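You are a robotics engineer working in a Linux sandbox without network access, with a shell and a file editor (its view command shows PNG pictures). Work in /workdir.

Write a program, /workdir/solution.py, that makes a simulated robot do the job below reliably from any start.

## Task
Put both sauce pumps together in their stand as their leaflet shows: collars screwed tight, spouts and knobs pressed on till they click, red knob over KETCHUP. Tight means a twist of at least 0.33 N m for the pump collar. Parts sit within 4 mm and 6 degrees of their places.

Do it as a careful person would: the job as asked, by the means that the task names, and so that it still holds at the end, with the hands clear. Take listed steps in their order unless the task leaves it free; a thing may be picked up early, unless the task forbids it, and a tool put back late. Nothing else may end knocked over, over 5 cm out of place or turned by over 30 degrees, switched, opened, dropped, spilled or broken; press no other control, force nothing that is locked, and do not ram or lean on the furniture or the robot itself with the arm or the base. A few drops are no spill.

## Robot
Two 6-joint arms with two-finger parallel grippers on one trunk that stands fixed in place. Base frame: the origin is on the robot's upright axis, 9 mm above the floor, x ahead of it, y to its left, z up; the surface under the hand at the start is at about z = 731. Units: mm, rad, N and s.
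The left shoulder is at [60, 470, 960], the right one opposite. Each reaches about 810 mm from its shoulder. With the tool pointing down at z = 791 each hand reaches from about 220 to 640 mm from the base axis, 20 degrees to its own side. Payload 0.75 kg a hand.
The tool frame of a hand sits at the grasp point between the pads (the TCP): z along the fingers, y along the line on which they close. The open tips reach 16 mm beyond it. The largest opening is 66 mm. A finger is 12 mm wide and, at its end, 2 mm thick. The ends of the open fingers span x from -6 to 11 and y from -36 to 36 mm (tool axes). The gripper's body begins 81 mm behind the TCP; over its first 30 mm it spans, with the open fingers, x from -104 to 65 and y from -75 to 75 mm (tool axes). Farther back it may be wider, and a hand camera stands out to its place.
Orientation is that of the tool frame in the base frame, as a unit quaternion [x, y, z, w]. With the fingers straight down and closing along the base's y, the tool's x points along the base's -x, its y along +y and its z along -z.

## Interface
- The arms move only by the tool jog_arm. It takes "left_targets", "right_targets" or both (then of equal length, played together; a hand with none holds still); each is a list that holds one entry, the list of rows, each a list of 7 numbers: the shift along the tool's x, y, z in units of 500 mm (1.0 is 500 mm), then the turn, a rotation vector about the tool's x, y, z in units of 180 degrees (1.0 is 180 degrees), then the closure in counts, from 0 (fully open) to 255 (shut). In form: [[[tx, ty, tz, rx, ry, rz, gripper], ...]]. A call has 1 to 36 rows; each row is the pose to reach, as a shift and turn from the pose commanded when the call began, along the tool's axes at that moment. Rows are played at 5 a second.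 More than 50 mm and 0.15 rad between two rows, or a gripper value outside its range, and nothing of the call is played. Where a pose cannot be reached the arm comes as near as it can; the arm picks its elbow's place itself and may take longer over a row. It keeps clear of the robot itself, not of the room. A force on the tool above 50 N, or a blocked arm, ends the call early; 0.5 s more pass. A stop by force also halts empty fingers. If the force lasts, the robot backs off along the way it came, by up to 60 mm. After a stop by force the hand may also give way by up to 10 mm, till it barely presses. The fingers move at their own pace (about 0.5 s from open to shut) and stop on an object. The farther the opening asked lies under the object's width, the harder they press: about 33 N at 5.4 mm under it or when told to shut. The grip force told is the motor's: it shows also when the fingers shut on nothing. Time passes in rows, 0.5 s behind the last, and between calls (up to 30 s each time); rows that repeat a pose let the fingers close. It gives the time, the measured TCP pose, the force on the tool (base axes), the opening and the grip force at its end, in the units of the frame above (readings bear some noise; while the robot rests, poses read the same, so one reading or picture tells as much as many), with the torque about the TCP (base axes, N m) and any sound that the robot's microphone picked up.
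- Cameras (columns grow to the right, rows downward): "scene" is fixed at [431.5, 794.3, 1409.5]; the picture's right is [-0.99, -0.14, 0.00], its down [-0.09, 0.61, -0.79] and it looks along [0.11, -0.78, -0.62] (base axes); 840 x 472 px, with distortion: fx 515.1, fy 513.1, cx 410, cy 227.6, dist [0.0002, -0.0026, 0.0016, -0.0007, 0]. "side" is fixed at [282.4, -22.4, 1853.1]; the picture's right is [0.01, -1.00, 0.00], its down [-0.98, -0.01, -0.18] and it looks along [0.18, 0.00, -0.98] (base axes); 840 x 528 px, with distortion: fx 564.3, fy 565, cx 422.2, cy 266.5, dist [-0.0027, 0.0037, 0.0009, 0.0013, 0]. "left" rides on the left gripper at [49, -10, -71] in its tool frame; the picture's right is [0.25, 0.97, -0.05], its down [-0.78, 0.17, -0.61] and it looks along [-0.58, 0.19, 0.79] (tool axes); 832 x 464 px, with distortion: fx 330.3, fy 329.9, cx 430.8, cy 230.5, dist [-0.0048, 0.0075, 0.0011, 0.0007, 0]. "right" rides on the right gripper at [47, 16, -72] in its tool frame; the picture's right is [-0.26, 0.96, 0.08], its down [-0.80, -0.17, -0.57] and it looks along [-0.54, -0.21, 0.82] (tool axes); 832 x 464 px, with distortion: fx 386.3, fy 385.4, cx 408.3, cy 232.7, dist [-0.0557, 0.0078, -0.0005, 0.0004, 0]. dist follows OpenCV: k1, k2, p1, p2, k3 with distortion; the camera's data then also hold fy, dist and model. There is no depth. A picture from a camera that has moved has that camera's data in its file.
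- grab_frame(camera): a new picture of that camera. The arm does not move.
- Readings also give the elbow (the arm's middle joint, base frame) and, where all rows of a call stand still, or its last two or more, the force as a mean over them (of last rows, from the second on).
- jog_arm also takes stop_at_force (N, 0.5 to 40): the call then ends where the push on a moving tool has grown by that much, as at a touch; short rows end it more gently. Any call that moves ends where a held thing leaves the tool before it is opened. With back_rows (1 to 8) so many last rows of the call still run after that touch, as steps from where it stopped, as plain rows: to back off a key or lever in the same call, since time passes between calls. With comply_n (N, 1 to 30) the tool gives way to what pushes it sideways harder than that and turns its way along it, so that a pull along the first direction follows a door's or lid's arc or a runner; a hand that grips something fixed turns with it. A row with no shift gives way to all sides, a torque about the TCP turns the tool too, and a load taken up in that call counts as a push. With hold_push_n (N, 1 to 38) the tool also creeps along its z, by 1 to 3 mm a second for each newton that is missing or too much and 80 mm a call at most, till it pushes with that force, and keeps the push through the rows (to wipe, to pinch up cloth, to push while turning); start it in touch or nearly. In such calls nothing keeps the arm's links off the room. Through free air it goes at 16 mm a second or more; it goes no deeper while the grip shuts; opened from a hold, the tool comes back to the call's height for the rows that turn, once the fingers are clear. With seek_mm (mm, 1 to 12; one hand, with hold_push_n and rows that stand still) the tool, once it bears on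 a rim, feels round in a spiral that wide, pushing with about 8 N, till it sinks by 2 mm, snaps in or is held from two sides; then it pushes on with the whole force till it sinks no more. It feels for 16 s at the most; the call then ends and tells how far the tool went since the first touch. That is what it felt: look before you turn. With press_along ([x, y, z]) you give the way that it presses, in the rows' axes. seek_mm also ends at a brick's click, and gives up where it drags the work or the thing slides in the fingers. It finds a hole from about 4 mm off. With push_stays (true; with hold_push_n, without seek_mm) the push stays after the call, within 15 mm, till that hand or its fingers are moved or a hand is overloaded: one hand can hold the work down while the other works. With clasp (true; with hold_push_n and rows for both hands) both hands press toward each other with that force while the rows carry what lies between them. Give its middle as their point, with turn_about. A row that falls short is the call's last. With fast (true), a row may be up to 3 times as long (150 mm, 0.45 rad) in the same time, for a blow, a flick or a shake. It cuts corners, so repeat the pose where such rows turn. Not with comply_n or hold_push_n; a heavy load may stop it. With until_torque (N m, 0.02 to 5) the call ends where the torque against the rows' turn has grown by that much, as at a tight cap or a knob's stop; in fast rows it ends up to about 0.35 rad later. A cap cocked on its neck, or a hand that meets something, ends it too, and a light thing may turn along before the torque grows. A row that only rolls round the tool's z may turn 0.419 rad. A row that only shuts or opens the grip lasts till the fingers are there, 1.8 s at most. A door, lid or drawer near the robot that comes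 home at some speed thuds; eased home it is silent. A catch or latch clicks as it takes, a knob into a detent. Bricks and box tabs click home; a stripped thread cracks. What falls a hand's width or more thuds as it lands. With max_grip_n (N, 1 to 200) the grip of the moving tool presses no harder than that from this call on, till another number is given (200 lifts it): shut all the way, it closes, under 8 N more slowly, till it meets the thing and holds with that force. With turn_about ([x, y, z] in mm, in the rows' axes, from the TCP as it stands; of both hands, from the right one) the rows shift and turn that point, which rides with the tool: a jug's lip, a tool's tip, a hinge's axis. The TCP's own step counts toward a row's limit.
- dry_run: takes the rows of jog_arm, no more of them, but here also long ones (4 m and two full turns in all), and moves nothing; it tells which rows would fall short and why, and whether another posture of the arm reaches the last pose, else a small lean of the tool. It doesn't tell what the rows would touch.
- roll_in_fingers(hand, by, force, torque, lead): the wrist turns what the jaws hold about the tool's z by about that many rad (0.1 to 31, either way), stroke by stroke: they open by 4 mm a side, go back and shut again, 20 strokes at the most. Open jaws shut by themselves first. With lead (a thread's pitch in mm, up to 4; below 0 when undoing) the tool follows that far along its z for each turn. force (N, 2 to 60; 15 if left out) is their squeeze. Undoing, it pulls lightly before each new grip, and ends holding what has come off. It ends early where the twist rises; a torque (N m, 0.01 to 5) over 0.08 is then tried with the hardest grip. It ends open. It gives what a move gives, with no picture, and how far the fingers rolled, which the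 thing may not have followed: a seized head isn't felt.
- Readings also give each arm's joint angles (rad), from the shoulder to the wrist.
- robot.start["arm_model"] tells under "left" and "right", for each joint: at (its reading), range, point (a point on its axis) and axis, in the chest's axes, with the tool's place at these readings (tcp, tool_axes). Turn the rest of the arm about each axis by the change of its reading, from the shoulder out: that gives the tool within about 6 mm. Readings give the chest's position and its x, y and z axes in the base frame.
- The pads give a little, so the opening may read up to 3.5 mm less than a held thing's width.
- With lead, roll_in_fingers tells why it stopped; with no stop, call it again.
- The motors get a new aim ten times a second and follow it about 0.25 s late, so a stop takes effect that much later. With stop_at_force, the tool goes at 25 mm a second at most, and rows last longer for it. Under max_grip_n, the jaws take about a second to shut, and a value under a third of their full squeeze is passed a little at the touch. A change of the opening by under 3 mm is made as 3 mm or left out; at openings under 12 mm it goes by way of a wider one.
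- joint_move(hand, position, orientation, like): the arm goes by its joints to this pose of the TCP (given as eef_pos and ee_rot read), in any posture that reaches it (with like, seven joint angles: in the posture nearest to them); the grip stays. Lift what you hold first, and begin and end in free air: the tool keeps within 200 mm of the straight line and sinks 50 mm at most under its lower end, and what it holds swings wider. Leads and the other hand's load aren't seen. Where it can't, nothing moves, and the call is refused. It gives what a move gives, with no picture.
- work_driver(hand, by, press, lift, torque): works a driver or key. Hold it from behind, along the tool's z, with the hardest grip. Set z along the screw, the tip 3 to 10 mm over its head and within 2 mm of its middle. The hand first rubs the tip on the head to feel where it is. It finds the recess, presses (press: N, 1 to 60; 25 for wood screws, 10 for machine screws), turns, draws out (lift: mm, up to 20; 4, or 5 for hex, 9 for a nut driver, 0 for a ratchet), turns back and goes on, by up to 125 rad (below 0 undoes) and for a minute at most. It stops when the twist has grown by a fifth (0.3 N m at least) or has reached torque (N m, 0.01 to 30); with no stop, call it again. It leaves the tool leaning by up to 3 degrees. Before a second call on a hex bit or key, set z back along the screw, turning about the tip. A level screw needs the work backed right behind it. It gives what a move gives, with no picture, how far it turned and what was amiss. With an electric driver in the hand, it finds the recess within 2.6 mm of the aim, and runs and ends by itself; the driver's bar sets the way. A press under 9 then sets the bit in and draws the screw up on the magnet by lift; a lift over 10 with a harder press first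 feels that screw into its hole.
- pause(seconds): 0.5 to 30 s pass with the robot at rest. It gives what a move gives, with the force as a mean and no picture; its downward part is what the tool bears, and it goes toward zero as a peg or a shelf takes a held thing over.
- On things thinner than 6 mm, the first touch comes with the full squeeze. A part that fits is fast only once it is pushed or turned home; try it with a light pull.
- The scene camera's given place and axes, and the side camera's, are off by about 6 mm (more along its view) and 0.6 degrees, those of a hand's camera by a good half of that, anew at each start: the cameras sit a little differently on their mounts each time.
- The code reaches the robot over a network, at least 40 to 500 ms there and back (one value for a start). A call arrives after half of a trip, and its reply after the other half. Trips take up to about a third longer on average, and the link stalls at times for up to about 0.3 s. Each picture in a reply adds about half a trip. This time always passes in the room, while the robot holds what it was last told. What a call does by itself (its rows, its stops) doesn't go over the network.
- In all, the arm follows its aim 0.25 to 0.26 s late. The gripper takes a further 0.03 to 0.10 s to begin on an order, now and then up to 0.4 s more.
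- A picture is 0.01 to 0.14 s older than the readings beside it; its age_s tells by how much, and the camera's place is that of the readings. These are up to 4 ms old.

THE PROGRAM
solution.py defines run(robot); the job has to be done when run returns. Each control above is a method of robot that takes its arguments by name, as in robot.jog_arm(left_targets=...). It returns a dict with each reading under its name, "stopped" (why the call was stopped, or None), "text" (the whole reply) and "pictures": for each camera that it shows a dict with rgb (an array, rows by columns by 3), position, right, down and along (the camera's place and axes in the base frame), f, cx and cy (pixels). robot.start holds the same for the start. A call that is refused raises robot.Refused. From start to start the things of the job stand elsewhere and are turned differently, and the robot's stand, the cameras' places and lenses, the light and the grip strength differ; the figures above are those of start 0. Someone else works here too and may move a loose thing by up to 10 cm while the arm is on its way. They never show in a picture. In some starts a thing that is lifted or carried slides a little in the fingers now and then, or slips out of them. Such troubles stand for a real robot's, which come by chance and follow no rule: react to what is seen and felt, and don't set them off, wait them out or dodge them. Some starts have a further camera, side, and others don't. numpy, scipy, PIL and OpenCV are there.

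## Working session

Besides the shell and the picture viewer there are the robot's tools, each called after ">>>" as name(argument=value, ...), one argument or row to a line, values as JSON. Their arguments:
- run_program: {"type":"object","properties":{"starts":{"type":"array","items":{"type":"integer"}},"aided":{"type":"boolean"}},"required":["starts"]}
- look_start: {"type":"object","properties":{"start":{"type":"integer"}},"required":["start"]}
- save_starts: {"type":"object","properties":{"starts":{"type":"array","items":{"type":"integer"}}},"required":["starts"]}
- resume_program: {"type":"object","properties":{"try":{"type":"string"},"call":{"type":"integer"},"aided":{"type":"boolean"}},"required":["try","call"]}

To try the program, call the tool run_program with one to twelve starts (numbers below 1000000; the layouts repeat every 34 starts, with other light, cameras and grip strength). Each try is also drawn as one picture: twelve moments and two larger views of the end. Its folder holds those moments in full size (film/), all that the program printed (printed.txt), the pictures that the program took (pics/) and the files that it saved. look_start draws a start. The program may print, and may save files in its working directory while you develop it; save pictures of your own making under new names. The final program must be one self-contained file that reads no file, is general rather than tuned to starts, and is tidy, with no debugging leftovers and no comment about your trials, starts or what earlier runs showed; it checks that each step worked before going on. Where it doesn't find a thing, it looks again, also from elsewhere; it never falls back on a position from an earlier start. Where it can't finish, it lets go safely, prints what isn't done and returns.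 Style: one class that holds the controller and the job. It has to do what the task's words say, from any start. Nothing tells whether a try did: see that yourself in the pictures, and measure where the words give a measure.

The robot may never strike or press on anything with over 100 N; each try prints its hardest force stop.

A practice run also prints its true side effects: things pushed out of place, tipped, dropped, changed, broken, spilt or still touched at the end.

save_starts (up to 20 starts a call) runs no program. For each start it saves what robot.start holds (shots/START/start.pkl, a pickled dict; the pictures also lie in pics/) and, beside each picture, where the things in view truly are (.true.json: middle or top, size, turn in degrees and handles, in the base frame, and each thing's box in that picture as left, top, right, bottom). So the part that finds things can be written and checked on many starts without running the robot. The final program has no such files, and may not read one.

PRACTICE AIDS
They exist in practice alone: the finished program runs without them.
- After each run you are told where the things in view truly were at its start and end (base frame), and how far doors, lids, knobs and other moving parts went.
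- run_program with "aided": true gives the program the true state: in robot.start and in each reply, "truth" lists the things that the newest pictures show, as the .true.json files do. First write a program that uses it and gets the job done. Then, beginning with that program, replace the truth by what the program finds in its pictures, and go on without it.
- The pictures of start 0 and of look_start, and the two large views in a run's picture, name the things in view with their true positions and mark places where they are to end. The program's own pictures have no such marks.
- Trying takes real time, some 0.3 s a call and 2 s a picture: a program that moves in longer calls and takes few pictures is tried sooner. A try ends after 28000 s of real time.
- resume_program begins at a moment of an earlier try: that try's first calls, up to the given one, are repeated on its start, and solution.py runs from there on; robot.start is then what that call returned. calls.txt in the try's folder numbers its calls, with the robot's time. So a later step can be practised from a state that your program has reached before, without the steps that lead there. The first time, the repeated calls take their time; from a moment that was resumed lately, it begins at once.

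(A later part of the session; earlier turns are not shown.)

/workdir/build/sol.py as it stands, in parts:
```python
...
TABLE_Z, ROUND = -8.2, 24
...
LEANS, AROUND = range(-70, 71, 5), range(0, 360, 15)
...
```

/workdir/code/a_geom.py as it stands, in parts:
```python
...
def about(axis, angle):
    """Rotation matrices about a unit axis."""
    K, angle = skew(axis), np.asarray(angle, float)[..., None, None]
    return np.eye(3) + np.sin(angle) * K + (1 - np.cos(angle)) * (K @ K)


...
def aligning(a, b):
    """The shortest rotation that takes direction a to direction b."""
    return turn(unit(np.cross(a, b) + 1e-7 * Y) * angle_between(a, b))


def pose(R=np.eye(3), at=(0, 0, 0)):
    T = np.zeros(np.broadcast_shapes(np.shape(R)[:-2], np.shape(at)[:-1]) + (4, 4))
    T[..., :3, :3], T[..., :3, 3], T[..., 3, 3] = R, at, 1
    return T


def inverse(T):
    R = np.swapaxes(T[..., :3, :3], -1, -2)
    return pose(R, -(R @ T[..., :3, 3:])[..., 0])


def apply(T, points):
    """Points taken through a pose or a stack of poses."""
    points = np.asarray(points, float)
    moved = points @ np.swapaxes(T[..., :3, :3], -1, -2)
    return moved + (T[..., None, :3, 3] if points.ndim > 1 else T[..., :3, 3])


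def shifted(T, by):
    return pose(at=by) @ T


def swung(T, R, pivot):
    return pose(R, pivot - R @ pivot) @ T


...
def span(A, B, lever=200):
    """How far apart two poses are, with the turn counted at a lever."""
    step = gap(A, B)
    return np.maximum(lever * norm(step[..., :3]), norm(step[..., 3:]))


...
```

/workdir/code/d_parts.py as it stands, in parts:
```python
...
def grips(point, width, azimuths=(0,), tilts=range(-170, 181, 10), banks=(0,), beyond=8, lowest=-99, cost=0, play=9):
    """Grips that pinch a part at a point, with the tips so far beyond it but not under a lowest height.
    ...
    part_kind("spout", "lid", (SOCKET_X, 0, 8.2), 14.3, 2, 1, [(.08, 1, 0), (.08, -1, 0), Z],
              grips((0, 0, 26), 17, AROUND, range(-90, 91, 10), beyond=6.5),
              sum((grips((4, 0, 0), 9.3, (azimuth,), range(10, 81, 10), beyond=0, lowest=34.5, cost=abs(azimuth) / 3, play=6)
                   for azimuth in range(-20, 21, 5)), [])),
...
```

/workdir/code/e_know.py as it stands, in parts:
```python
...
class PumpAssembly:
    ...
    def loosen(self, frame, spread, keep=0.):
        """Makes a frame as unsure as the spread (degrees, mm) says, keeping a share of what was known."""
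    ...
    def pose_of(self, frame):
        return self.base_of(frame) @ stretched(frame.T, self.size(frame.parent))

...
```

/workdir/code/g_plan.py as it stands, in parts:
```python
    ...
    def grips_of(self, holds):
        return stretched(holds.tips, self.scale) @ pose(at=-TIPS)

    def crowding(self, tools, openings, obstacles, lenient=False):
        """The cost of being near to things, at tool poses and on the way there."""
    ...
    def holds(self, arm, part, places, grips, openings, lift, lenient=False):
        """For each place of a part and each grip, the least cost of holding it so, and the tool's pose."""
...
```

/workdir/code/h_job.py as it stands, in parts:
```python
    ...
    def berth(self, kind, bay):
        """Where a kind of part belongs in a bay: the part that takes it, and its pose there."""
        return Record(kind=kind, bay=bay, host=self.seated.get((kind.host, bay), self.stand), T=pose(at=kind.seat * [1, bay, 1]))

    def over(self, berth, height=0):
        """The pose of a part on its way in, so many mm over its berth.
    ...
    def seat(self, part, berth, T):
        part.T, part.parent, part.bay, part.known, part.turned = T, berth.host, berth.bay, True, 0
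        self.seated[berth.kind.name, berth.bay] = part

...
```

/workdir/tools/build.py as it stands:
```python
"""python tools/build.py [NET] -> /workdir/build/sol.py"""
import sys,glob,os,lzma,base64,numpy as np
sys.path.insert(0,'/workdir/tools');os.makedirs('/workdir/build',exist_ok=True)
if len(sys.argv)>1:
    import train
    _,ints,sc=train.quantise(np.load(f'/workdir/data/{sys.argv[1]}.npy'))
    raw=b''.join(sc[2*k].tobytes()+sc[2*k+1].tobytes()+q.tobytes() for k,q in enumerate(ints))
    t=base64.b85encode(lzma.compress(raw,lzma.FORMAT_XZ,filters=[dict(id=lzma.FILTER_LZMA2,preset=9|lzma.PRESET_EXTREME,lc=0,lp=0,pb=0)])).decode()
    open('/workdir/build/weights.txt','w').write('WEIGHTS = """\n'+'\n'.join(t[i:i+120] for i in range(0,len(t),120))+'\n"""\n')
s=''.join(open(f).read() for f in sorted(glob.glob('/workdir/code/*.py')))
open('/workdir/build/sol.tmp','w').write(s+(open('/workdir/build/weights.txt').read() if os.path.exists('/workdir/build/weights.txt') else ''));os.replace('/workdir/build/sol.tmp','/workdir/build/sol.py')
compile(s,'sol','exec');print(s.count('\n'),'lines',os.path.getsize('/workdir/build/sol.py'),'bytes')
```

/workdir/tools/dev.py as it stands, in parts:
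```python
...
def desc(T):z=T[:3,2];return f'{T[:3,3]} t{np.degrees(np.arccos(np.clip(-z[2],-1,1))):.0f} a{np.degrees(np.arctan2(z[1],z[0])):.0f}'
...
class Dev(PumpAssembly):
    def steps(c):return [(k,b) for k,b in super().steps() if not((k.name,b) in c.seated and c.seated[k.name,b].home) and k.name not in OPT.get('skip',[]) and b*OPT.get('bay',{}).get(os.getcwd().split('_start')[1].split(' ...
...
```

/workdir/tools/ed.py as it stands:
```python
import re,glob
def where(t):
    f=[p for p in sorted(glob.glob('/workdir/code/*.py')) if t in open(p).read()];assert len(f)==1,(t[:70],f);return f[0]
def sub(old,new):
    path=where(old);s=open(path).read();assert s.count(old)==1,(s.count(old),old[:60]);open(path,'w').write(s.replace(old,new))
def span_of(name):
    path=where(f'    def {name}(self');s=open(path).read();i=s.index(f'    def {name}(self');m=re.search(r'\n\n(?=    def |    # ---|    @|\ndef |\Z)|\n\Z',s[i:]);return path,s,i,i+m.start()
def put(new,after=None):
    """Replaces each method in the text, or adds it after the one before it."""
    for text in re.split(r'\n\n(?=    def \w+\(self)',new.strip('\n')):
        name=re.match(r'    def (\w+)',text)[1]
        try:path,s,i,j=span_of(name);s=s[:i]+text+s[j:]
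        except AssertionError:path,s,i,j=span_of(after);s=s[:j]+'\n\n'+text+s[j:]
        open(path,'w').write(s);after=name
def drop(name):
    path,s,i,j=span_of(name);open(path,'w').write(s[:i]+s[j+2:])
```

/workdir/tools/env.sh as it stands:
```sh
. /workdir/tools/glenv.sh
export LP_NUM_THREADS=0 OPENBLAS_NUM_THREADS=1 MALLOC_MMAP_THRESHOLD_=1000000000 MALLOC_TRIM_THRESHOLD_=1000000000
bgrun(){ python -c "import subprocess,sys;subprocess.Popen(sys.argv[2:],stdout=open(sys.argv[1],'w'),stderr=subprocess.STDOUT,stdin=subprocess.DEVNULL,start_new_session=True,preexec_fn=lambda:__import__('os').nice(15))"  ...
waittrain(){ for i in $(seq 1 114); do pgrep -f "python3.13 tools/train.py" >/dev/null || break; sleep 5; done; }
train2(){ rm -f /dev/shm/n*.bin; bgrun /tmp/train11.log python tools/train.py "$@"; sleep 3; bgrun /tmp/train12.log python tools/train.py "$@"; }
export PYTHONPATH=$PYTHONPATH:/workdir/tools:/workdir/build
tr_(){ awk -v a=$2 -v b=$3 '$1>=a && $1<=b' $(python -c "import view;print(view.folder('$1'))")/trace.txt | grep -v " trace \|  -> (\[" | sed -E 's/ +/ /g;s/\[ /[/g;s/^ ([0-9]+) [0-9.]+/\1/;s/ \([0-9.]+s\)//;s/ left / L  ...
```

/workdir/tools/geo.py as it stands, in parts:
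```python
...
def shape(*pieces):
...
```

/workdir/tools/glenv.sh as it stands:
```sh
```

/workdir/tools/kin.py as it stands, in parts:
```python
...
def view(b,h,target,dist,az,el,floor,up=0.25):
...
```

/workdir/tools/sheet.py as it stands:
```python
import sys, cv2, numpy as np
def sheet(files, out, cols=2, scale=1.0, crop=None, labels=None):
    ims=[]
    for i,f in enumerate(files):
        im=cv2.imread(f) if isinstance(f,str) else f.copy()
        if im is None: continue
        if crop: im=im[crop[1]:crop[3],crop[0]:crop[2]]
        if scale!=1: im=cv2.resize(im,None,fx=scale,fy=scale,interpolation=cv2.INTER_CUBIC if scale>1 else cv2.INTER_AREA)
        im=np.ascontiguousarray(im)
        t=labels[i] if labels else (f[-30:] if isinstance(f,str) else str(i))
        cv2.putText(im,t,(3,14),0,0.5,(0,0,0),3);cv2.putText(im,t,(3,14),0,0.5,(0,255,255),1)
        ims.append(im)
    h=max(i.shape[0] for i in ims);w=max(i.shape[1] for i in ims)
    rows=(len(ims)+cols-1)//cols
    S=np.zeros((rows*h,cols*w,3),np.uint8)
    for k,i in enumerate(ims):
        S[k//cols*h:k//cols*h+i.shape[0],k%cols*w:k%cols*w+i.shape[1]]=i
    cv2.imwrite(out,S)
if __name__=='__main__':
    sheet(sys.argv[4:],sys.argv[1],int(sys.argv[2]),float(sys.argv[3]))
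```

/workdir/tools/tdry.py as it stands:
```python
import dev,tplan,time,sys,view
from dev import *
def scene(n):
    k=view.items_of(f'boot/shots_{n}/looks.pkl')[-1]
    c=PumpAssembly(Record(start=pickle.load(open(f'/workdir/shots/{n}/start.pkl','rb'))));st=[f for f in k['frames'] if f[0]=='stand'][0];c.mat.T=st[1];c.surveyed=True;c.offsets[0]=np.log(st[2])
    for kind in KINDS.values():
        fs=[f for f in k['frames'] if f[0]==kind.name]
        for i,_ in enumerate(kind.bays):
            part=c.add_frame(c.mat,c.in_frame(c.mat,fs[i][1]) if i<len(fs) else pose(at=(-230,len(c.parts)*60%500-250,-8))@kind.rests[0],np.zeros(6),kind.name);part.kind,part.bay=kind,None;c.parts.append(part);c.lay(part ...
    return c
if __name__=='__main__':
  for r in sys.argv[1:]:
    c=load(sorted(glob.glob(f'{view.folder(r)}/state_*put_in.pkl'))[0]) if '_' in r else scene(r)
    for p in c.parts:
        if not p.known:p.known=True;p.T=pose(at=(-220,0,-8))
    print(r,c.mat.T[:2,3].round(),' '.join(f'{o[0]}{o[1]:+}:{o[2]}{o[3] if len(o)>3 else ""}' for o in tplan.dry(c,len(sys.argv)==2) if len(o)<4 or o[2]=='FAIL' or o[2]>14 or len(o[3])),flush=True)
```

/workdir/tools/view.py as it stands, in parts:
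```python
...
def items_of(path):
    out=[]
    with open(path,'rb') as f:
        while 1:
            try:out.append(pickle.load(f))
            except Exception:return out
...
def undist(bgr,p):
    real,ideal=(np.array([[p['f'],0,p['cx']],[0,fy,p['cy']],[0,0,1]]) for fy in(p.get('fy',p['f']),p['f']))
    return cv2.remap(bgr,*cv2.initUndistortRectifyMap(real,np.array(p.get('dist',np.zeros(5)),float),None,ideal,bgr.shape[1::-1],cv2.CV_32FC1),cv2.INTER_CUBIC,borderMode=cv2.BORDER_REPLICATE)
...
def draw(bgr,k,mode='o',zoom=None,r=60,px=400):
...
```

```bash
cd /workdir && . tools/env.sh && cat > tools/tfail.py <<'EOF'
"""python tools/tfail.py N:kind:bay .. : why a plan fails; picture v/a.png"""
import tdry,tplan,sys,json,view
from dev import *
from sheet import sheet
ims=[];lab=[]
for a in sys.argv[1:]:
    n,name,bay=a.split(':');bay=int(bay);c=tdry.scene(n)
    for kind,b in c.steps():
        ps=[p for p in c.parts if p.kind is kind and p.bay is None];part=max(ps,key=lambda p:p.T[1,3]*b)
        if (kind.name,b)==(name,bay):break
        be=c.berth(kind,b);c.seat(part,be,be.T)
    g,o=c.grips_of(kind.holds),kind.holds.openings;own=kind.holds.costs+c.crowding(g,o,[(kind.name,np.eye(4),c.scale)])/2
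    W=c.pose_of(part);goal=c.over(c.berth(kind,bay),kind.drop);s=''
    for arm in c.arms:
        for P,lift in((W,35),(goal,kind.mouth-kind.drop+14)):
            co,T=c.holds(arm,part,P[None],g,o,lift);co=co[0]+own;i=co.argmin();s+=f' | {co[i]:.1f} n{np.isfinite(co).sum()} '+(tplan.desc(T[0,i]) if np.isfinite(co[i]) else '')
    print(a,W[:3,3],'up',part.T[2,:3].round(2).tolist(),'low',round(apply(part.T,kind.shape.V)[:,2].min(),1),s)
    K=[k for k in view.items_of(f'boot/shots_{n}/looks.pkl')]
    for k in [k for k in K if k['name'] in('side','scene')][-2:]:
        ims.append(view.draw(view.undist(cv2.imread(f'shots/{n}/pics/000_{k["name"]}.png'),k['pic']),k,'o',','.join(map(str,apply(W,kind.shape.middle))),110,300));lab.append(a)
sheet(ims,'v/a.png',min(len(ims),6),1,labels=lab)
EOF
ls shots/2/pics; python tools/tfail.py 2:spout:1 3:spout:1 3:spout:-1 4:spout:-1 9:spout:1 10:spout:1 21:spout:1 22:spout:1 31:spout:1 3:plunger:1 7:spring:-1 12:ball:-1 8:spout:-1 15:spout:1
```

```text
000_left.json
000_left.png
000_left.true.json
000_right.json
000_right.png
000_right.true.json
000_scene.json
000_scene.png
000_scene.true.json
000_side.json
000_side.png
000_side.true.json
2:spout:1 [635.4 208.7 752. ] up [0.01, 1.0, 0.04] low -3.7  | inf n0  | 2.6 n28 tilt 60 az -7 | inf n0  | 0.6 n64 tilt 20 az 8
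3:spout:1 [632.1 325.6 757.7] up [0.02, -0.99, -0.12] low -0.1  | inf n0  | 1.2 n43 tilt 50 az 2 | inf n0  | 4.8 n5 tilt 50 az 17
3:spout:-1 [ 616.4 -357.5  754.1] up [0.22, -0.97, -0.07] low -13.2  | inf n0  | inf n0  | inf n0  | 0.8 n58 tilt 40 az 2
4:spout:-1 [ 535.4 -309.8  757.9] up [0.08, 0.99, -0.08] low -2.9  | inf n0  | 6.4 n4 tilt 60 az -16 | inf n0  | 0.6 n97 tilt 20 az -1
9:spout:1 [545.3 189.4 761.3] up [0.08, -1.0, -0.02] low -0.2  | inf n0  | 5.7 n17 tilt 60 az -16 | inf n0  | 0.6 n65 tilt 20 az -1
10:spout:1 [423.7 354.5 758.2] up [-0.0, 0.99, -0.15] low -10.3  | inf n0  | 0.7 n67 tilt 40 az -0 | inf n0  | 5.7 n7 tilt 60 az 15
21:spout:1 [556.3 368.  754. ] up [0.13, -0.99, 0.11] low -4.7  | inf n0  | 0.8 n63 tilt 40 az -6 | inf n0  | 4.8 n5 tilt 50 az 9
22:spout:1 [483.7 341.6 747.3] up [0.11, -0.99, 0.11] low -4.7  | inf n0  | 0.9 n53 tilt 40 az 1 | inf n0  | 1.2 n27 tilt 50 az 2
31:spout:1 [476.1 276.9 760.1] up [0.12, 0.99, -0.05] low -7.8  | inf n0  | 2.3 n36 tilt 60 az 4 | inf n0  | 0.6 n54 tilt 30 az 4
3:plunger:1 [447.9  30.  746.2] up [1.0, 0.0, -0.08] low -11.8  | inf n0  | 0.8 n38 tilt 50 az -43 | inf n0  | 1.7 n24 tilt 60 az 47
7:spring:-1 [ 670.7 -443.9  747.2] up [1.0, 0.0, 0.03] low -14.7  | inf n0  | 2.2 n10 tilt 60 az -57 | inf n0  | 1.3 n27 tilt 40 az 33
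12:ball:-1 [630.1 -24.2 749.2] up [0.0, 0.0, 1.0] low -0.9  | inf n0  | 2.8 n2 tilt 40 az -41 | inf n0  | 2.4 n2 tilt 30 az 34
8:spout:-1 [ 516.  -314.3  760.6] up [0.08, 1.0, -0.05] low -1.1  | inf n0  | 5.8 n6 tilt 60 az -20 | 11.1 n6 tilt 11 az 142 | 0.7 n74 tilt 30 az -5
15:spout:1 [514.  251.5 769.9] up [0.11, -0.99, -0.05] low -2.0  | 3.4 n16 tilt 7 az -152 | 5.7 n10 tilt 60 az -19 | inf n0  | 0.9 n44 tilt 40 az -4
```

View /workdir/v/a.png

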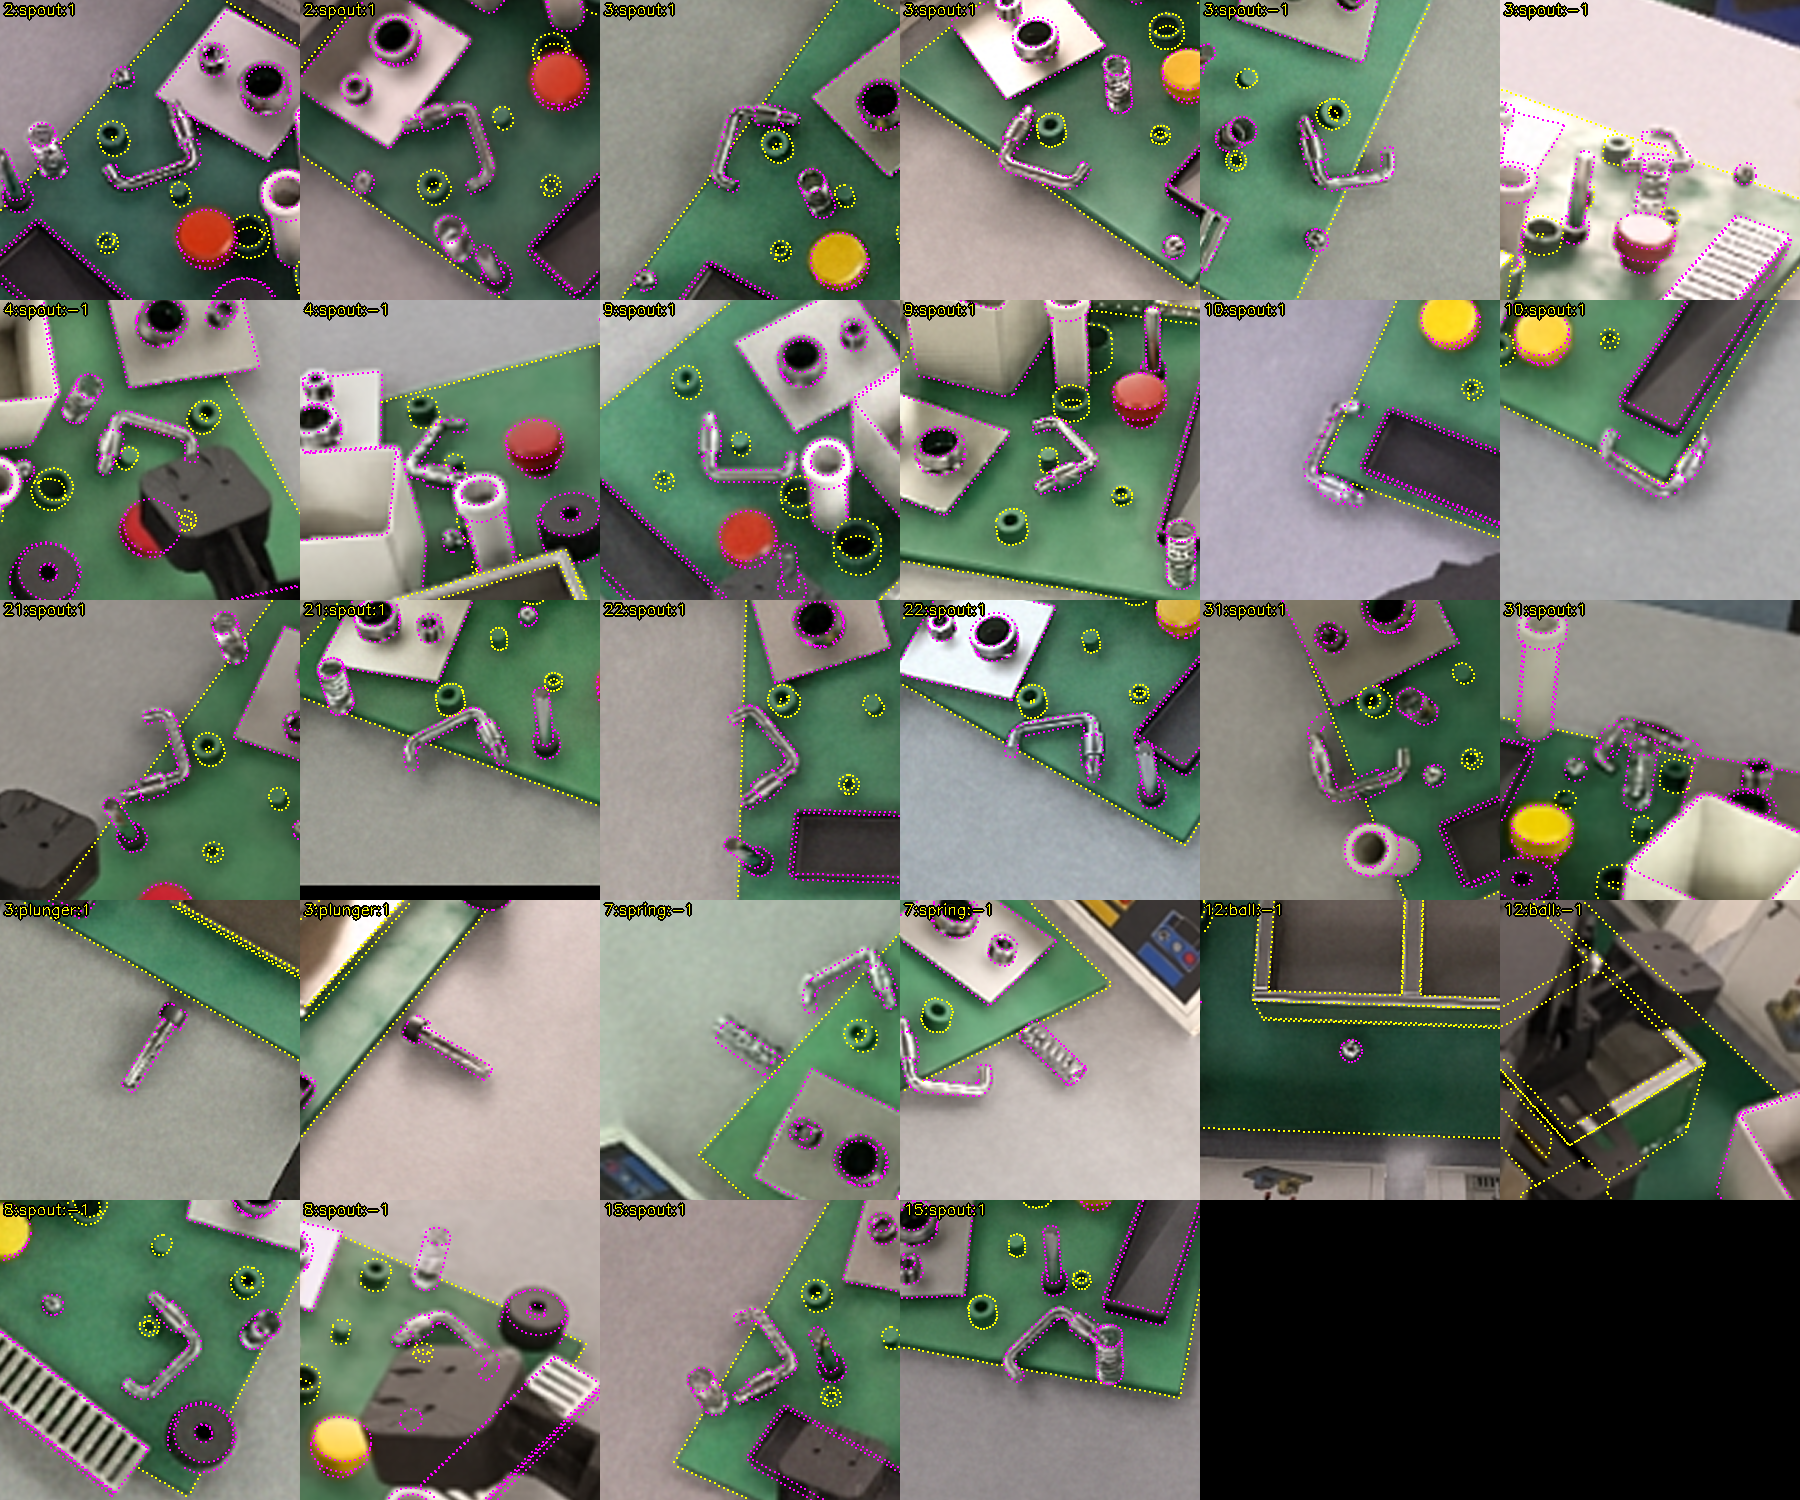

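```bash
cd /workdir && . tools/env.sh && ls boot | wc -l && cat > /tmp/t.py <<'EOF'
import view,glob,os,json
from dev import *
for n in list(range(0,20)):
  for m in (n,n+34):
    p=f'boot/shots_{m}/looks.pkl'
    if not os.path.exists(p):continue
    k=view.items_of(p)[-1];st=[f for f in k['frames'] if f[0]=='stand'][0];I=inverse(st[1])
    print(m,st[1][:2,3].astype(int),' '.join(f"{f[0][:3]}{((I@f[1])[:2,3]/st[2]).astype(int).tolist()}{'L' if abs(f[1][2,2])<.7 and f[0]!='ball' else ''}".replace(' ','') for f in sorted(k['frames'],key=lambda f:(f[0],f[1][1,3])) if f[0] in('ball','spout') or f[0] in('spring','plunger','knob','barrel','collar') and abs(f[1][2,2])<.7))
EOF
python /tmp/t.py
```

```text
57
0 [590 -36] bal[-11,-327] bal[-129,389] spo[-71,-350]L
34 [591 -36] bal[-12,-326] bal[-128,389] spo[-70,-351]L spo[-6,408]L
1 [590 -52] bal[-22,-218] bal[-58,357] spo[-113,-392]L
35 [590 -52] bal[-22,-218] bal[-59,357] spo[-124,423]L
2 [ 558 -126] bal[-36,-318] bal[34,402] spo[-98,-339]L spo[38,352]L
36 [ 558 -126] bal[-37,-318] bal[34,403] spo[31,346]L
3 [630 -22] bal[-106,-403] bal[-155,399] plu[-193,62]L spo[-27,-358]L spo[14,371]L
37 [630 -22] bal[-106,-402] bal[-155,399] spo[-27,-357]L spo[14,370]L
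4 [561 -42] bal[1,-226] bal[-31,296] spo[-24,-282]L spo[-99,356]L
38 [561 -41] bal[2,-226] bal[-31,296] spo[-24,-280]L spo[-99,357]L
5 [ 564 -138] bal[-136,-391] bal[-122,375] spo[-58,-391]L spo[-2,355]L
39 [ 565 -139] bal[-136,-392] bal[-123,375] spo[-58,-391]L spo[-3,356]L
6 [567 -31] bal[-107,-391] bal[-160,62] spo[-15,381]
40 [567 -31] bal[-107,-391] bal[-160,62] spo[-15,374]
7 [592 -12] bal[-112,-407] bal[-155,405] spo[-43,-369]L spr[55,-462]L
41 [592 -12] bal[-111,-407] bal[-156,405] spo[-44,-369]L
8 [601 -21] bal[-105,-252] bal[-53,327] spo[-60,-315]L spo[-12,379]
42 [601 -21] bal[-105,-253] bal[-52,326] spo[-59,-315]L spo[-11,376]
9 [ 560 -129] bal[-159,-398] bal[45,545] spo[-21,338]L
10 [608   0] bal[-117,-138] bal[0,158] spo[-80,-344]L spo[-193,369]L
44 [607   0] bal[-117,-139] bal[0,158] spo[-194,373]L
11 [561   0] bal[-174,-262] bal[-33,402]
45 [561   0] bal[-174,-262] bal[-34,402] spo[-6,-349]L spo[6,354]L
12 [547  13] bal[81,-43] bal[-58,395] spo[-15,379]
46 [548  13] bal[80,-43] bal[-59,395] spo[-11,377]
13 [557 -51] bal[-97,-199] bal[-91,376]
47 [558 -50] bal[-98,-198] bal[-91,375]
14 [553 -53] bal[-104,-464] bal[-105,137] spo[-11,376]
48 [553 -52] bal[-105,-462] bal[-105,136] spo[-75,381]
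15 [ 597 -118] bal[-87,-162] bal[-178,62] spo[-118,388]L
49 [ 598 -119] bal[-87,-162] bal[-179,63] spo[-61,-418]L spo[-117,390]L
16 [567  59] bal[-112,-323] bal[2,256] spo[-11,-376]
50 [567  59] bal[-112,-323] bal[3,256] spo[-11,375]
17 [593 -68] bal[-98,-325] bal[-82,325] spo[-24,-380]L spo[-104,364]L
51 [593 -68] bal[-97,-326] bal[-81,325] spo[-7,-374] spo[-105,365]L
18 [578 -19] bal[-76,-251] bal[-4,302] spo[-10,-379] spo[-84,337]L
52 [578 -20] bal[-76,-252] bal[-3,303] spo[-84,338]L
19 [545  41] bal[-129,-369] bal[-154,183] spo[-36,-363]L spo[-95,335]L
53 [546  41] bal[-129,-369] bal[-154,183] spo[-37,-364]L spo[-96,335]L
```

```bash
cd /workdir && . tools/env.sh && cat > /tmp/e.py <<'EOF'
from ed import *
sub('''              grips((0, 0, 26), 17, AROUND, range(-90, 91, 10), beyond=6.5),
''','''              sum((grips((x, 0, 52.3), 9.3, banks=(90, -90), beyond=3.8, cost=5, play=7) for x in (-20, -40)),
                  grips((0, 0, 26), 17, AROUND, range(-90, 91, 10), beyond=6.5)),
''')
put('''
    def ground(self, points, margin=0):
        """The height of the mat or the table under points of the mat's frame."""
        return np.where((np.abs(points[..., :2] + (19.9, 0)) + margin < (159.9, 410.2)).all(-1), 0, TABLE_Z)

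    def lay(self, part, slack):
        """Takes a loose part not to sink into the ground, and to rest flat on it if it nearly does."""
        kind, points = part.kind, apply(part.T, part.kind.shape.V)
        part.T = shifted(part.T, (self.ground(points, 6) - points[:, 2]).max(initial=0) * Z)
        middle = apply(part.T, kind.shape.middle)
        if kind.name == "ball":
            part.T = pose(at=middle - kind.shape.middle)
            return self.loosen(part, (0, 0, 0, slack, slack, 1))
        if kind.turns == ROUND:
            part.T = part.T @ pose(about(Z, np.arctan2(part.T[2, 1], part.T[2, 0])))
        flat = swung(part.T, aligning(part.T[:3, 2], Z * np.sign(part.T[2, 2] + 1e-9)), middle)
        air = apply(flat, kind.shape.V)[:, 2].min() - self.ground(middle)
        if span(flat, part.T, max(kind.shape.radius, 40)) < 3.5 and abs(air) < 3 and kind.name != "spout":
            part.T = shifted(flat, -air * Z)
            return self.loosen(part, (.3, .3, slack, slack, slack, .4))
        return self.loosen(part, (2.5, 2.5, 1.5 * slack, slack, slack, 1))
''')
EOF
python /tmp/e.py && python tools/build.py && ls boot | tr '\n' ' ' && time (python tools/tdry.py 0 2 3 4 7 8 9 10 > /tmp/d0.txt & python tools/tdry.py 15 21 22 31 34 35 45 32 > /tmp/d1.txt; wait); sort -n /tmp/d0.txt /tmp/d1.txt | sed -E 's/sw[-+]1:[^ ]*//g'
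```

```text
1753 lines 426130 bytes
runs_006_start3 runs_006_start6 runs_010_start10 runs_010_start17 runs_010_start23 shots_0 shots_1 shots_10 shots_11 shots_12 shots_13 shots_14 shots_15 shots_16 shots_17 shots_18 shots_19 shots_2 shots_20 shots_21 shots_22 shots_23 shots_24 shots_25 shots_26 shots_27 shots_28 shots_29 shots_3 shots_31 shots_32 shots_33 shots_34 shots_35 shots_36 shots_37 shots_38 shots_39 shots_4 shots_40 shots_41 shots_42 shots_44 shots_45 shots_46 shots_47 shots_48 shots_49 shots_5 shots_50 shots_51 shots_52 shots_53 shots_6 shots_7 shots_8 shots_9 0 [591. -36.] lid+1:10.7*   spout+1:14.8
2 [ 558. -126.] pan+0:16.3* jar+1:8.5* lid+1:10.6*   spout-1:15.9H
3 [630. -22.] lid+1:10.5* lid-1:11.1*   spout+1:33.9* spout-1:11.1H
4 [562. -42.] lid+1:8.8*   spout-1:30.0*
7 [592. -12.] lid-1:10.1*   spout+1:22.6H spout-1:8.8H
8 [602. -22.] lid+1:10.9* lid-1:8.7*   spout-1:18.3H
9 [ 560. -130.] jar+1:7.9* lid+1:8.9*   spout+1:30.9* spout-1:18.6H
10 [608.  -0.] lid+1:9.3*   spout+1:11.0H spout-1:23.0H
15 [ 598. -118.] pan+0:14.4 jar+1:10.8* lid+1:10.7*   knob+1:5.9* spout+1:28.9* spout-1:18.7H
21 [592. -19.]   spout+1:16.2H spout-1:19.5H
22 [582. -36.] lid+1:9.5*   spout+1:15.9H spout-1:18.8H
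31 [570. -84.] lid-1:8.4*   spout-1:17.9H
32 [556. -22.] lid+1:8.9* ball-1:FAIL[  78. -104.    0.]   spout+1:19.9H spout-1:17.9H
34 [591. -37.] lid+1:10.5*   spout+1:9.8H
35 [590. -53.] lid+1:9.9*   spout+1:32.8* spout-1:18.9H
45 [562.   0.] lid-1:9.0* lid+1:8.6*   spout-1:14.8H
real	0m30.802s
user	0m59.923s
sys	0m0.091s
```

```bash
cd /workdir && echo '{"minutes":42,"patience":190,"skip":["pan","grate","ball"],"bay":{"4":-1,"20":1,"3":1,"7":-1}}' > dev.json
```

```text
(no output)
```

>>> run_program(
  starts=[4,20,3,7],
  aided=true,
)

```text
start 4: the program ran to its end; ended at 40 s after 22 calls; force stops 0; side effects: none; picture: runs/018_start4/film.png
truly, at the start (base frame, mm): drip pan middle [400.0, 256.0, 755.0], turned 115.0 degrees; drip grate middle [391.0, -350.0, 756.0], turned 78.0 degrees; pump barrel middle [545.0, 125.0, 793.0], turned 13.0 degrees; valve ball middle [535.0, 240.0, 756.0], turned 150.0 degrees; pump spring middle [469.0, 137.0, 772.0], turned 71.0 degrees; pump plunger middle [415.0, 112.0, 783.0], turned -51.0 degrees; sauce jar middle [625.0, 162.0, 792.0], turned -57.0 degrees; pump lid middle [625.0, 287.0, 760.0], turned 94.0 degrees; pump barrel middle [541.0, -208.0, 793.0], turned -113.0 degrees; valve ball middle [561.0, -257.0, 756.0], turned -86.0 degrees; pump spring middle [589.0, -316.0, 772.0], turned 111.0 degrees; pump plunger middle [401.0, 53.0, 783.0], turned -151.0 degrees; sauce jar middle [635.0, -250.0, 792.0], turned -108.0 degrees; pump lid middle [619.0, -418.0, 760.0], turned -15.0 degrees; pump collar middle [392.0, -73.0, 761.0], turned 145.0 degrees; pump spout middle [500.0, 325.0, 755.0], turned -145.0 degrees
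truly, at the end (base frame, mm): drip pan middle [400.0, 256.0, 755.0], turned 115.0 degrees; drip grate middle [391.0, -350.0, 756.0], turned 78.0 degrees; pump barrel middle [545.0, 125.0, 793.0], turned 13.0 degrees; valve ball middle [535.0, 240.0, 756.0], turned 150.0 degrees; pump spring middle [469.0, 137.0, 772.0], turned 71.0 degrees; pump plunger middle [415.0, 112.0, 783.0], turned -51.0 degrees; sauce jar middle [625.0, 162.0, 792.0], turned -57.0 degrees; pump lid middle [625.0, 287.0, 760.0], turned 94.0 degrees; pump barrel middle [541.0, -208.0, 793.0], turned -113.0 degrees; valve ball middle [561.0, -257.0, 756.0], turned -86.0 degrees; pump spring middle [589.0, -316.0, 772.0], turned 111.0 degrees; pump plunger middle [401.0, 53.0, 783.0], turned -151.0 degrees; sauce jar middle [635.0, -250.0, 792.0], turned -108.0 degrees; pump lid middle [619.0, -418.0, 760.0], turned -15.0 degrees; pump collar middle [392.0, -73.0, 761.0], turned 145.0 degrees; pump spout middle [500.0, 325.0, 755.0], turned -145.0 degrees

  File "/workdir/tools/dev.py", line 88, in g
    elif leaf:R.say(name,*map(short,a),'->',short(r),t)
              ~~~~~^^^^^^^^^^^^^^^^^^^^^^^^^^^^^^^^^^^^
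  File "/workdir/tools/dev.py", line 12, in short
    if hasattr(v,'kind'):return f'{v.kind.name}#{v.number}'
                                                 ^^^^^^^^
AttributeError: 'types.SimpleNamespace' object has no attribute 'number'

calls 22 time 39 cpu 13 seated 0

start 20: the program ran to its end; ended at 29 s after 22 calls; force stops 0; side effects: none; picture: runs/018_start20/film.png
truly, at the start (base frame, mm): drip pan middle [456.0, 218.0, 755.0], turned 90.0 degrees; drip grate middle [414.0, -325.0, 756.0], turned 80.0 degrees; pump barrel middle [577.0, 87.0, 794.0], turned -135.0 degrees; valve ball middle [471.0, 81.0, 756.0], turned 137.0 degrees; pump spring middle [584.0, 236.0, 772.0], turned -96.0 degrees; pump plunger middle [433.0, 42.0, 784.0], turned 57.0 degrees; sauce jar middle [655.0, 121.0, 793.0], turned 176.0 degrees; pump lid middle [683.0, 238.0, 760.0], turned -86.0 degrees; pump barrel middle [548.0, -250.0, 794.0], turned -137.0 degrees; valve ball middle [599.0, -474.0, 756.0], turned 175.0 degrees; pump spring middle [416.0, -165.0, 772.0], turned -171.0 degrees; pump plunger middle [447.0, -440.0, 784.0], turned -152.0 degrees; sauce jar middle [641.0, -275.0, 793.0], turned 62.0 degrees; pump lid middle [630.0, -392.0, 760.0], turned -103.0 degrees; pump collar middle [521.0, 94.0, 761.0], turned 67.0 degrees; pump spout middle [572.0, 282.0, 776.0], turned -95.0 degrees
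truly, at the end (base frame, mm): drip pan middle [456.0, 218.0, 755.0], turned 90.0 degrees; drip grate middle [414.0, -325.0, 756.0], turned 80.0 degrees; pump barrel middle [577.0, 87.0, 794.0], turned -135.0 degrees; valve ball middle [471.0, 81.0, 756.0], turned 137.0 degrees; pump spring middle [584.0, 236.0, 772.0], turned -96.0 degrees; pump plunger middle [433.0, 42.0, 784.0], turned 57.0 degrees; sauce jar middle [655.0, 121.0, 793.0], turned 176.0 degrees; pump lid middle [683.0, 238.0, 760.0], turned -86.0 degrees; pump barrel middle [548.0, -250.0, 794.0], turned -137.0 degrees; valve ball middle [599.0, -474.0, 756.0], turned 175.0 degrees; pump spring middle [416.0, -165.0, 772.0], turned -171.0 degrees; pump plunger middle [447.0, -440.0, 784.0], turned -152.0 degrees; sauce jar middle [641.0, -275.0, 793.0], turned 62.0 degrees; pump lid middle [630.0, -392.0, 760.0], turned -103.0 degrees; pump collar middle [521.0, 94.0, 761.0], turned 67.0 degrees; pump spout middle [572.0, 282.0, 776.0], turned -95.0 degrees

  File "/workdir/tools/dev.py", line 88, in g
    elif leaf:R.say(name,*map(short,a),'->',short(r),t)
              ~~~~~^^^^^^^^^^^^^^^^^^^^^^^^^^^^^^^^^^^^
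  File "/workdir/tools/dev.py", line 12, in short
    if hasattr(v,'kind'):return f'{v.kind.name}#{v.number}'
                                                 ^^^^^^^^
AttributeError: 'types.SimpleNamespace' object has no attribute 'number'

calls 22 time 28 cpu 13 seated 0

start 3: the program ran to its end; ended at 26 s after 22 calls; force stops 0; side effects: none; picture: runs/018_start3/film.png
truly, at the start (base frame, mm): drip pan middle [487.0, 221.0, 753.0], turned 92.0 degrees; drip grate middle [499.0, -254.0, 754.0], turned 92.0 degrees; pump barrel middle [606.0, 141.0, 791.0], turned 146.0 degrees; valve ball middle [473.0, 346.0, 754.0], turned 27.0 degrees; pump spring middle [588.0, 275.0, 769.0], turned 140.0 degrees; pump plunger middle [414.0, 30.0, 744.0], turned -94.0 degrees; sauce jar middle [685.0, 145.0, 789.0], turned 180.0 degrees; pump lid middle [690.0, 274.0, 758.0], turned 75.0 degrees; pump barrel middle [617.0, -187.0, 791.0], turned 112.0 degrees; valve ball middle [544.0, -402.0, 754.0], turned 24.0 degrees; pump spring middle [576.0, -317.0, 769.0], turned 90.0 degrees; pump plunger middle [606.0, -268.0, 780.0], turned -9.0 degrees; sauce jar middle [700.0, -201.0, 789.0], turned 85.0 degrees; pump lid middle [710.0, -319.0, 758.0], turned 12.0 degrees; pump collar middle [548.0, 136.0, 758.0], turned -10.0 degrees; pump spout middle [597.0, 342.0, 753.0], turned 164.0 degrees
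truly, at the end (base frame, mm): drip pan middle [487.0, 221.0, 753.0], turned 92.0 degrees; drip grate middle [499.0, -254.0, 754.0], turned 92.0 degrees; pump barrel middle [606.0, 141.0, 791.0], turned 146.0 degrees; valve ball middle [473.0, 346.0, 754.0], turned 27.0 degrees; pump spring middle [588.0, 275.0, 769.0], turned 140.0 degrees; pump plunger middle [414.0, 30.0, 744.0], turned -94.0 degrees; sauce jar middle [685.0, 145.0, 789.0], turned 180.0 degrees; pump lid middle [690.0, 274.0, 758.0], turned 75.0 degrees; pump barrel middle [617.0, -187.0, 791.0], turned 112.0 degrees; valve ball middle [544.0, -402.0, 754.0], turned 24.0 degrees; pump spring middle [576.0, -317.0, 769.0], turned 90.0 degrees; pump plunger middle [606.0, -268.0, 780.0], turned -9.0 degrees; sauce jar middle [700.0, -201.0, 789.0], turned 85.0 degrees; pump lid middle [710.0, -319.0, 758.0], turned 12.0 degrees; pump collar middle [548.0, 136.0, 758.0], turned -10.0 degrees; pump spout middle [597.0, 342.0, 753.0], turned 164.0 degrees

  File "/workdir/tools/dev.py", line 88, in g
    elif leaf:R.say(name,*map(short,a),'->',short(r),t)
              ~~~~~^^^^^^^^^^^^^^^^^^^^^^^^^^^^^^^^^^^^
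  File "/workdir/tools/dev.py", line 12, in short
    if hasattr(v,'kind'):return f'{v.kind.name}#{v.number}'
                                                 ^^^^^^^^
AttributeError: 'types.SimpleNamespace' object has no attribute 'number'

calls 22 time 26 cpu 14 seated 0

start 7: the program ran to its end; ended at 40 s after 22 calls; force stops 0; side effects: none; picture: runs/018_start7/film.png
truly, at the start (base frame, mm): drip pan middle [442.0, 230.0, 758.0], turned 93.0 degrees; drip grate middle [472.0, -282.0, 759.0], turned -86.0 degrees; pump barrel middle [564.0, 152.0, 796.0], turned -123.0 degrees; valve ball middle [423.0, 360.0, 759.0], turned 55.0 degrees; pump spring middle [580.0, 309.0, 775.0], turned -67.0 degrees; pump plunger middle [560.0, 213.0, 786.0], turned 54.0 degrees; sauce jar middle [652.0, 197.0, 795.0], turned -20.0 degrees; pump lid middle [655.0, 329.0, 763.0], turned 4.0 degrees; pump barrel middle [441.0, -117.0, 796.0], turned 106.0 degrees; valve ball middle [510.0, -401.0, 759.0], turned 100.0 degrees; pump spring middle [663.0, -424.0, 751.0], turned -168.0 degrees; pump plunger middle [586.0, -140.0, 786.0], turned 159.0 degrees; sauce jar middle [664.0, -181.0, 795.0], turned -50.0 degrees; pump lid middle [671.0, -313.0, 763.0], turned 18.0 degrees; pump collar middle [427.0, -19.0, 764.0], turned -16.0 degrees; pump spout middle [503.0, 363.0, 754.0], turned 59.0 degrees
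truly, at the end (base frame, mm): drip pan middle [442.0, 230.0, 758.0], turned 93.0 degrees; drip grate middle [472.0, -282.0, 759.0], turned -86.0 degrees; pump barrel middle [564.0, 152.0, 796.0], turned -123.0 degrees; valve ball middle [423.0, 360.0, 759.0], turned 55.0 degrees; pump spring middle [580.0, 309.0, 775.0], turned -67.0 degrees; pump plunger middle [560.0, 213.0, 786.0], turned 54.0 degrees; sauce jar middle [652.0, 197.0, 795.0], turned -20.0 degrees; pump lid middle [655.0, 329.0, 763.0], turned 4.0 degrees; pump barrel middle [441.0, -117.0, 796.0], turned 106.0 degrees; valve ball middle [510.0, -401.0, 759.0], turned 100.0 degrees; pump spring middle [663.0, -424.0, 751.0], turned -168.0 degrees; pump plunger middle [586.0, -140.0, 786.0], turned 159.0 degrees; sauce jar middle [664.0, -181.0, 795.0], turned -50.0 degrees; pump lid middle [671.0, -313.0, 763.0], turned 18.0 degrees; pump collar middle [427.0, -19.0, 764.0], turned -16.0 degrees; pump spout middle [503.0, 363.0, 754.0], turned 59.0 degrees

  File "/workdir/tools/dev.py", line 88, in g
    elif leaf:R.say(name,*map(short,a),'->',short(r),t)
              ~~~~~^^^^^^^^^^^^^^^^^^^^^^^^^^^^^^^^^^^^
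  File "/workdir/tools/dev.py", line 12, in short
    if hasattr(v,'kind'):return f'{v.kind.name}#{v.number}'
                                                 ^^^^^^^^
AttributeError: 'types.SimpleNamespace' object has no attribute 'number'

calls 22 time 39 cpu 13 seated 0
```

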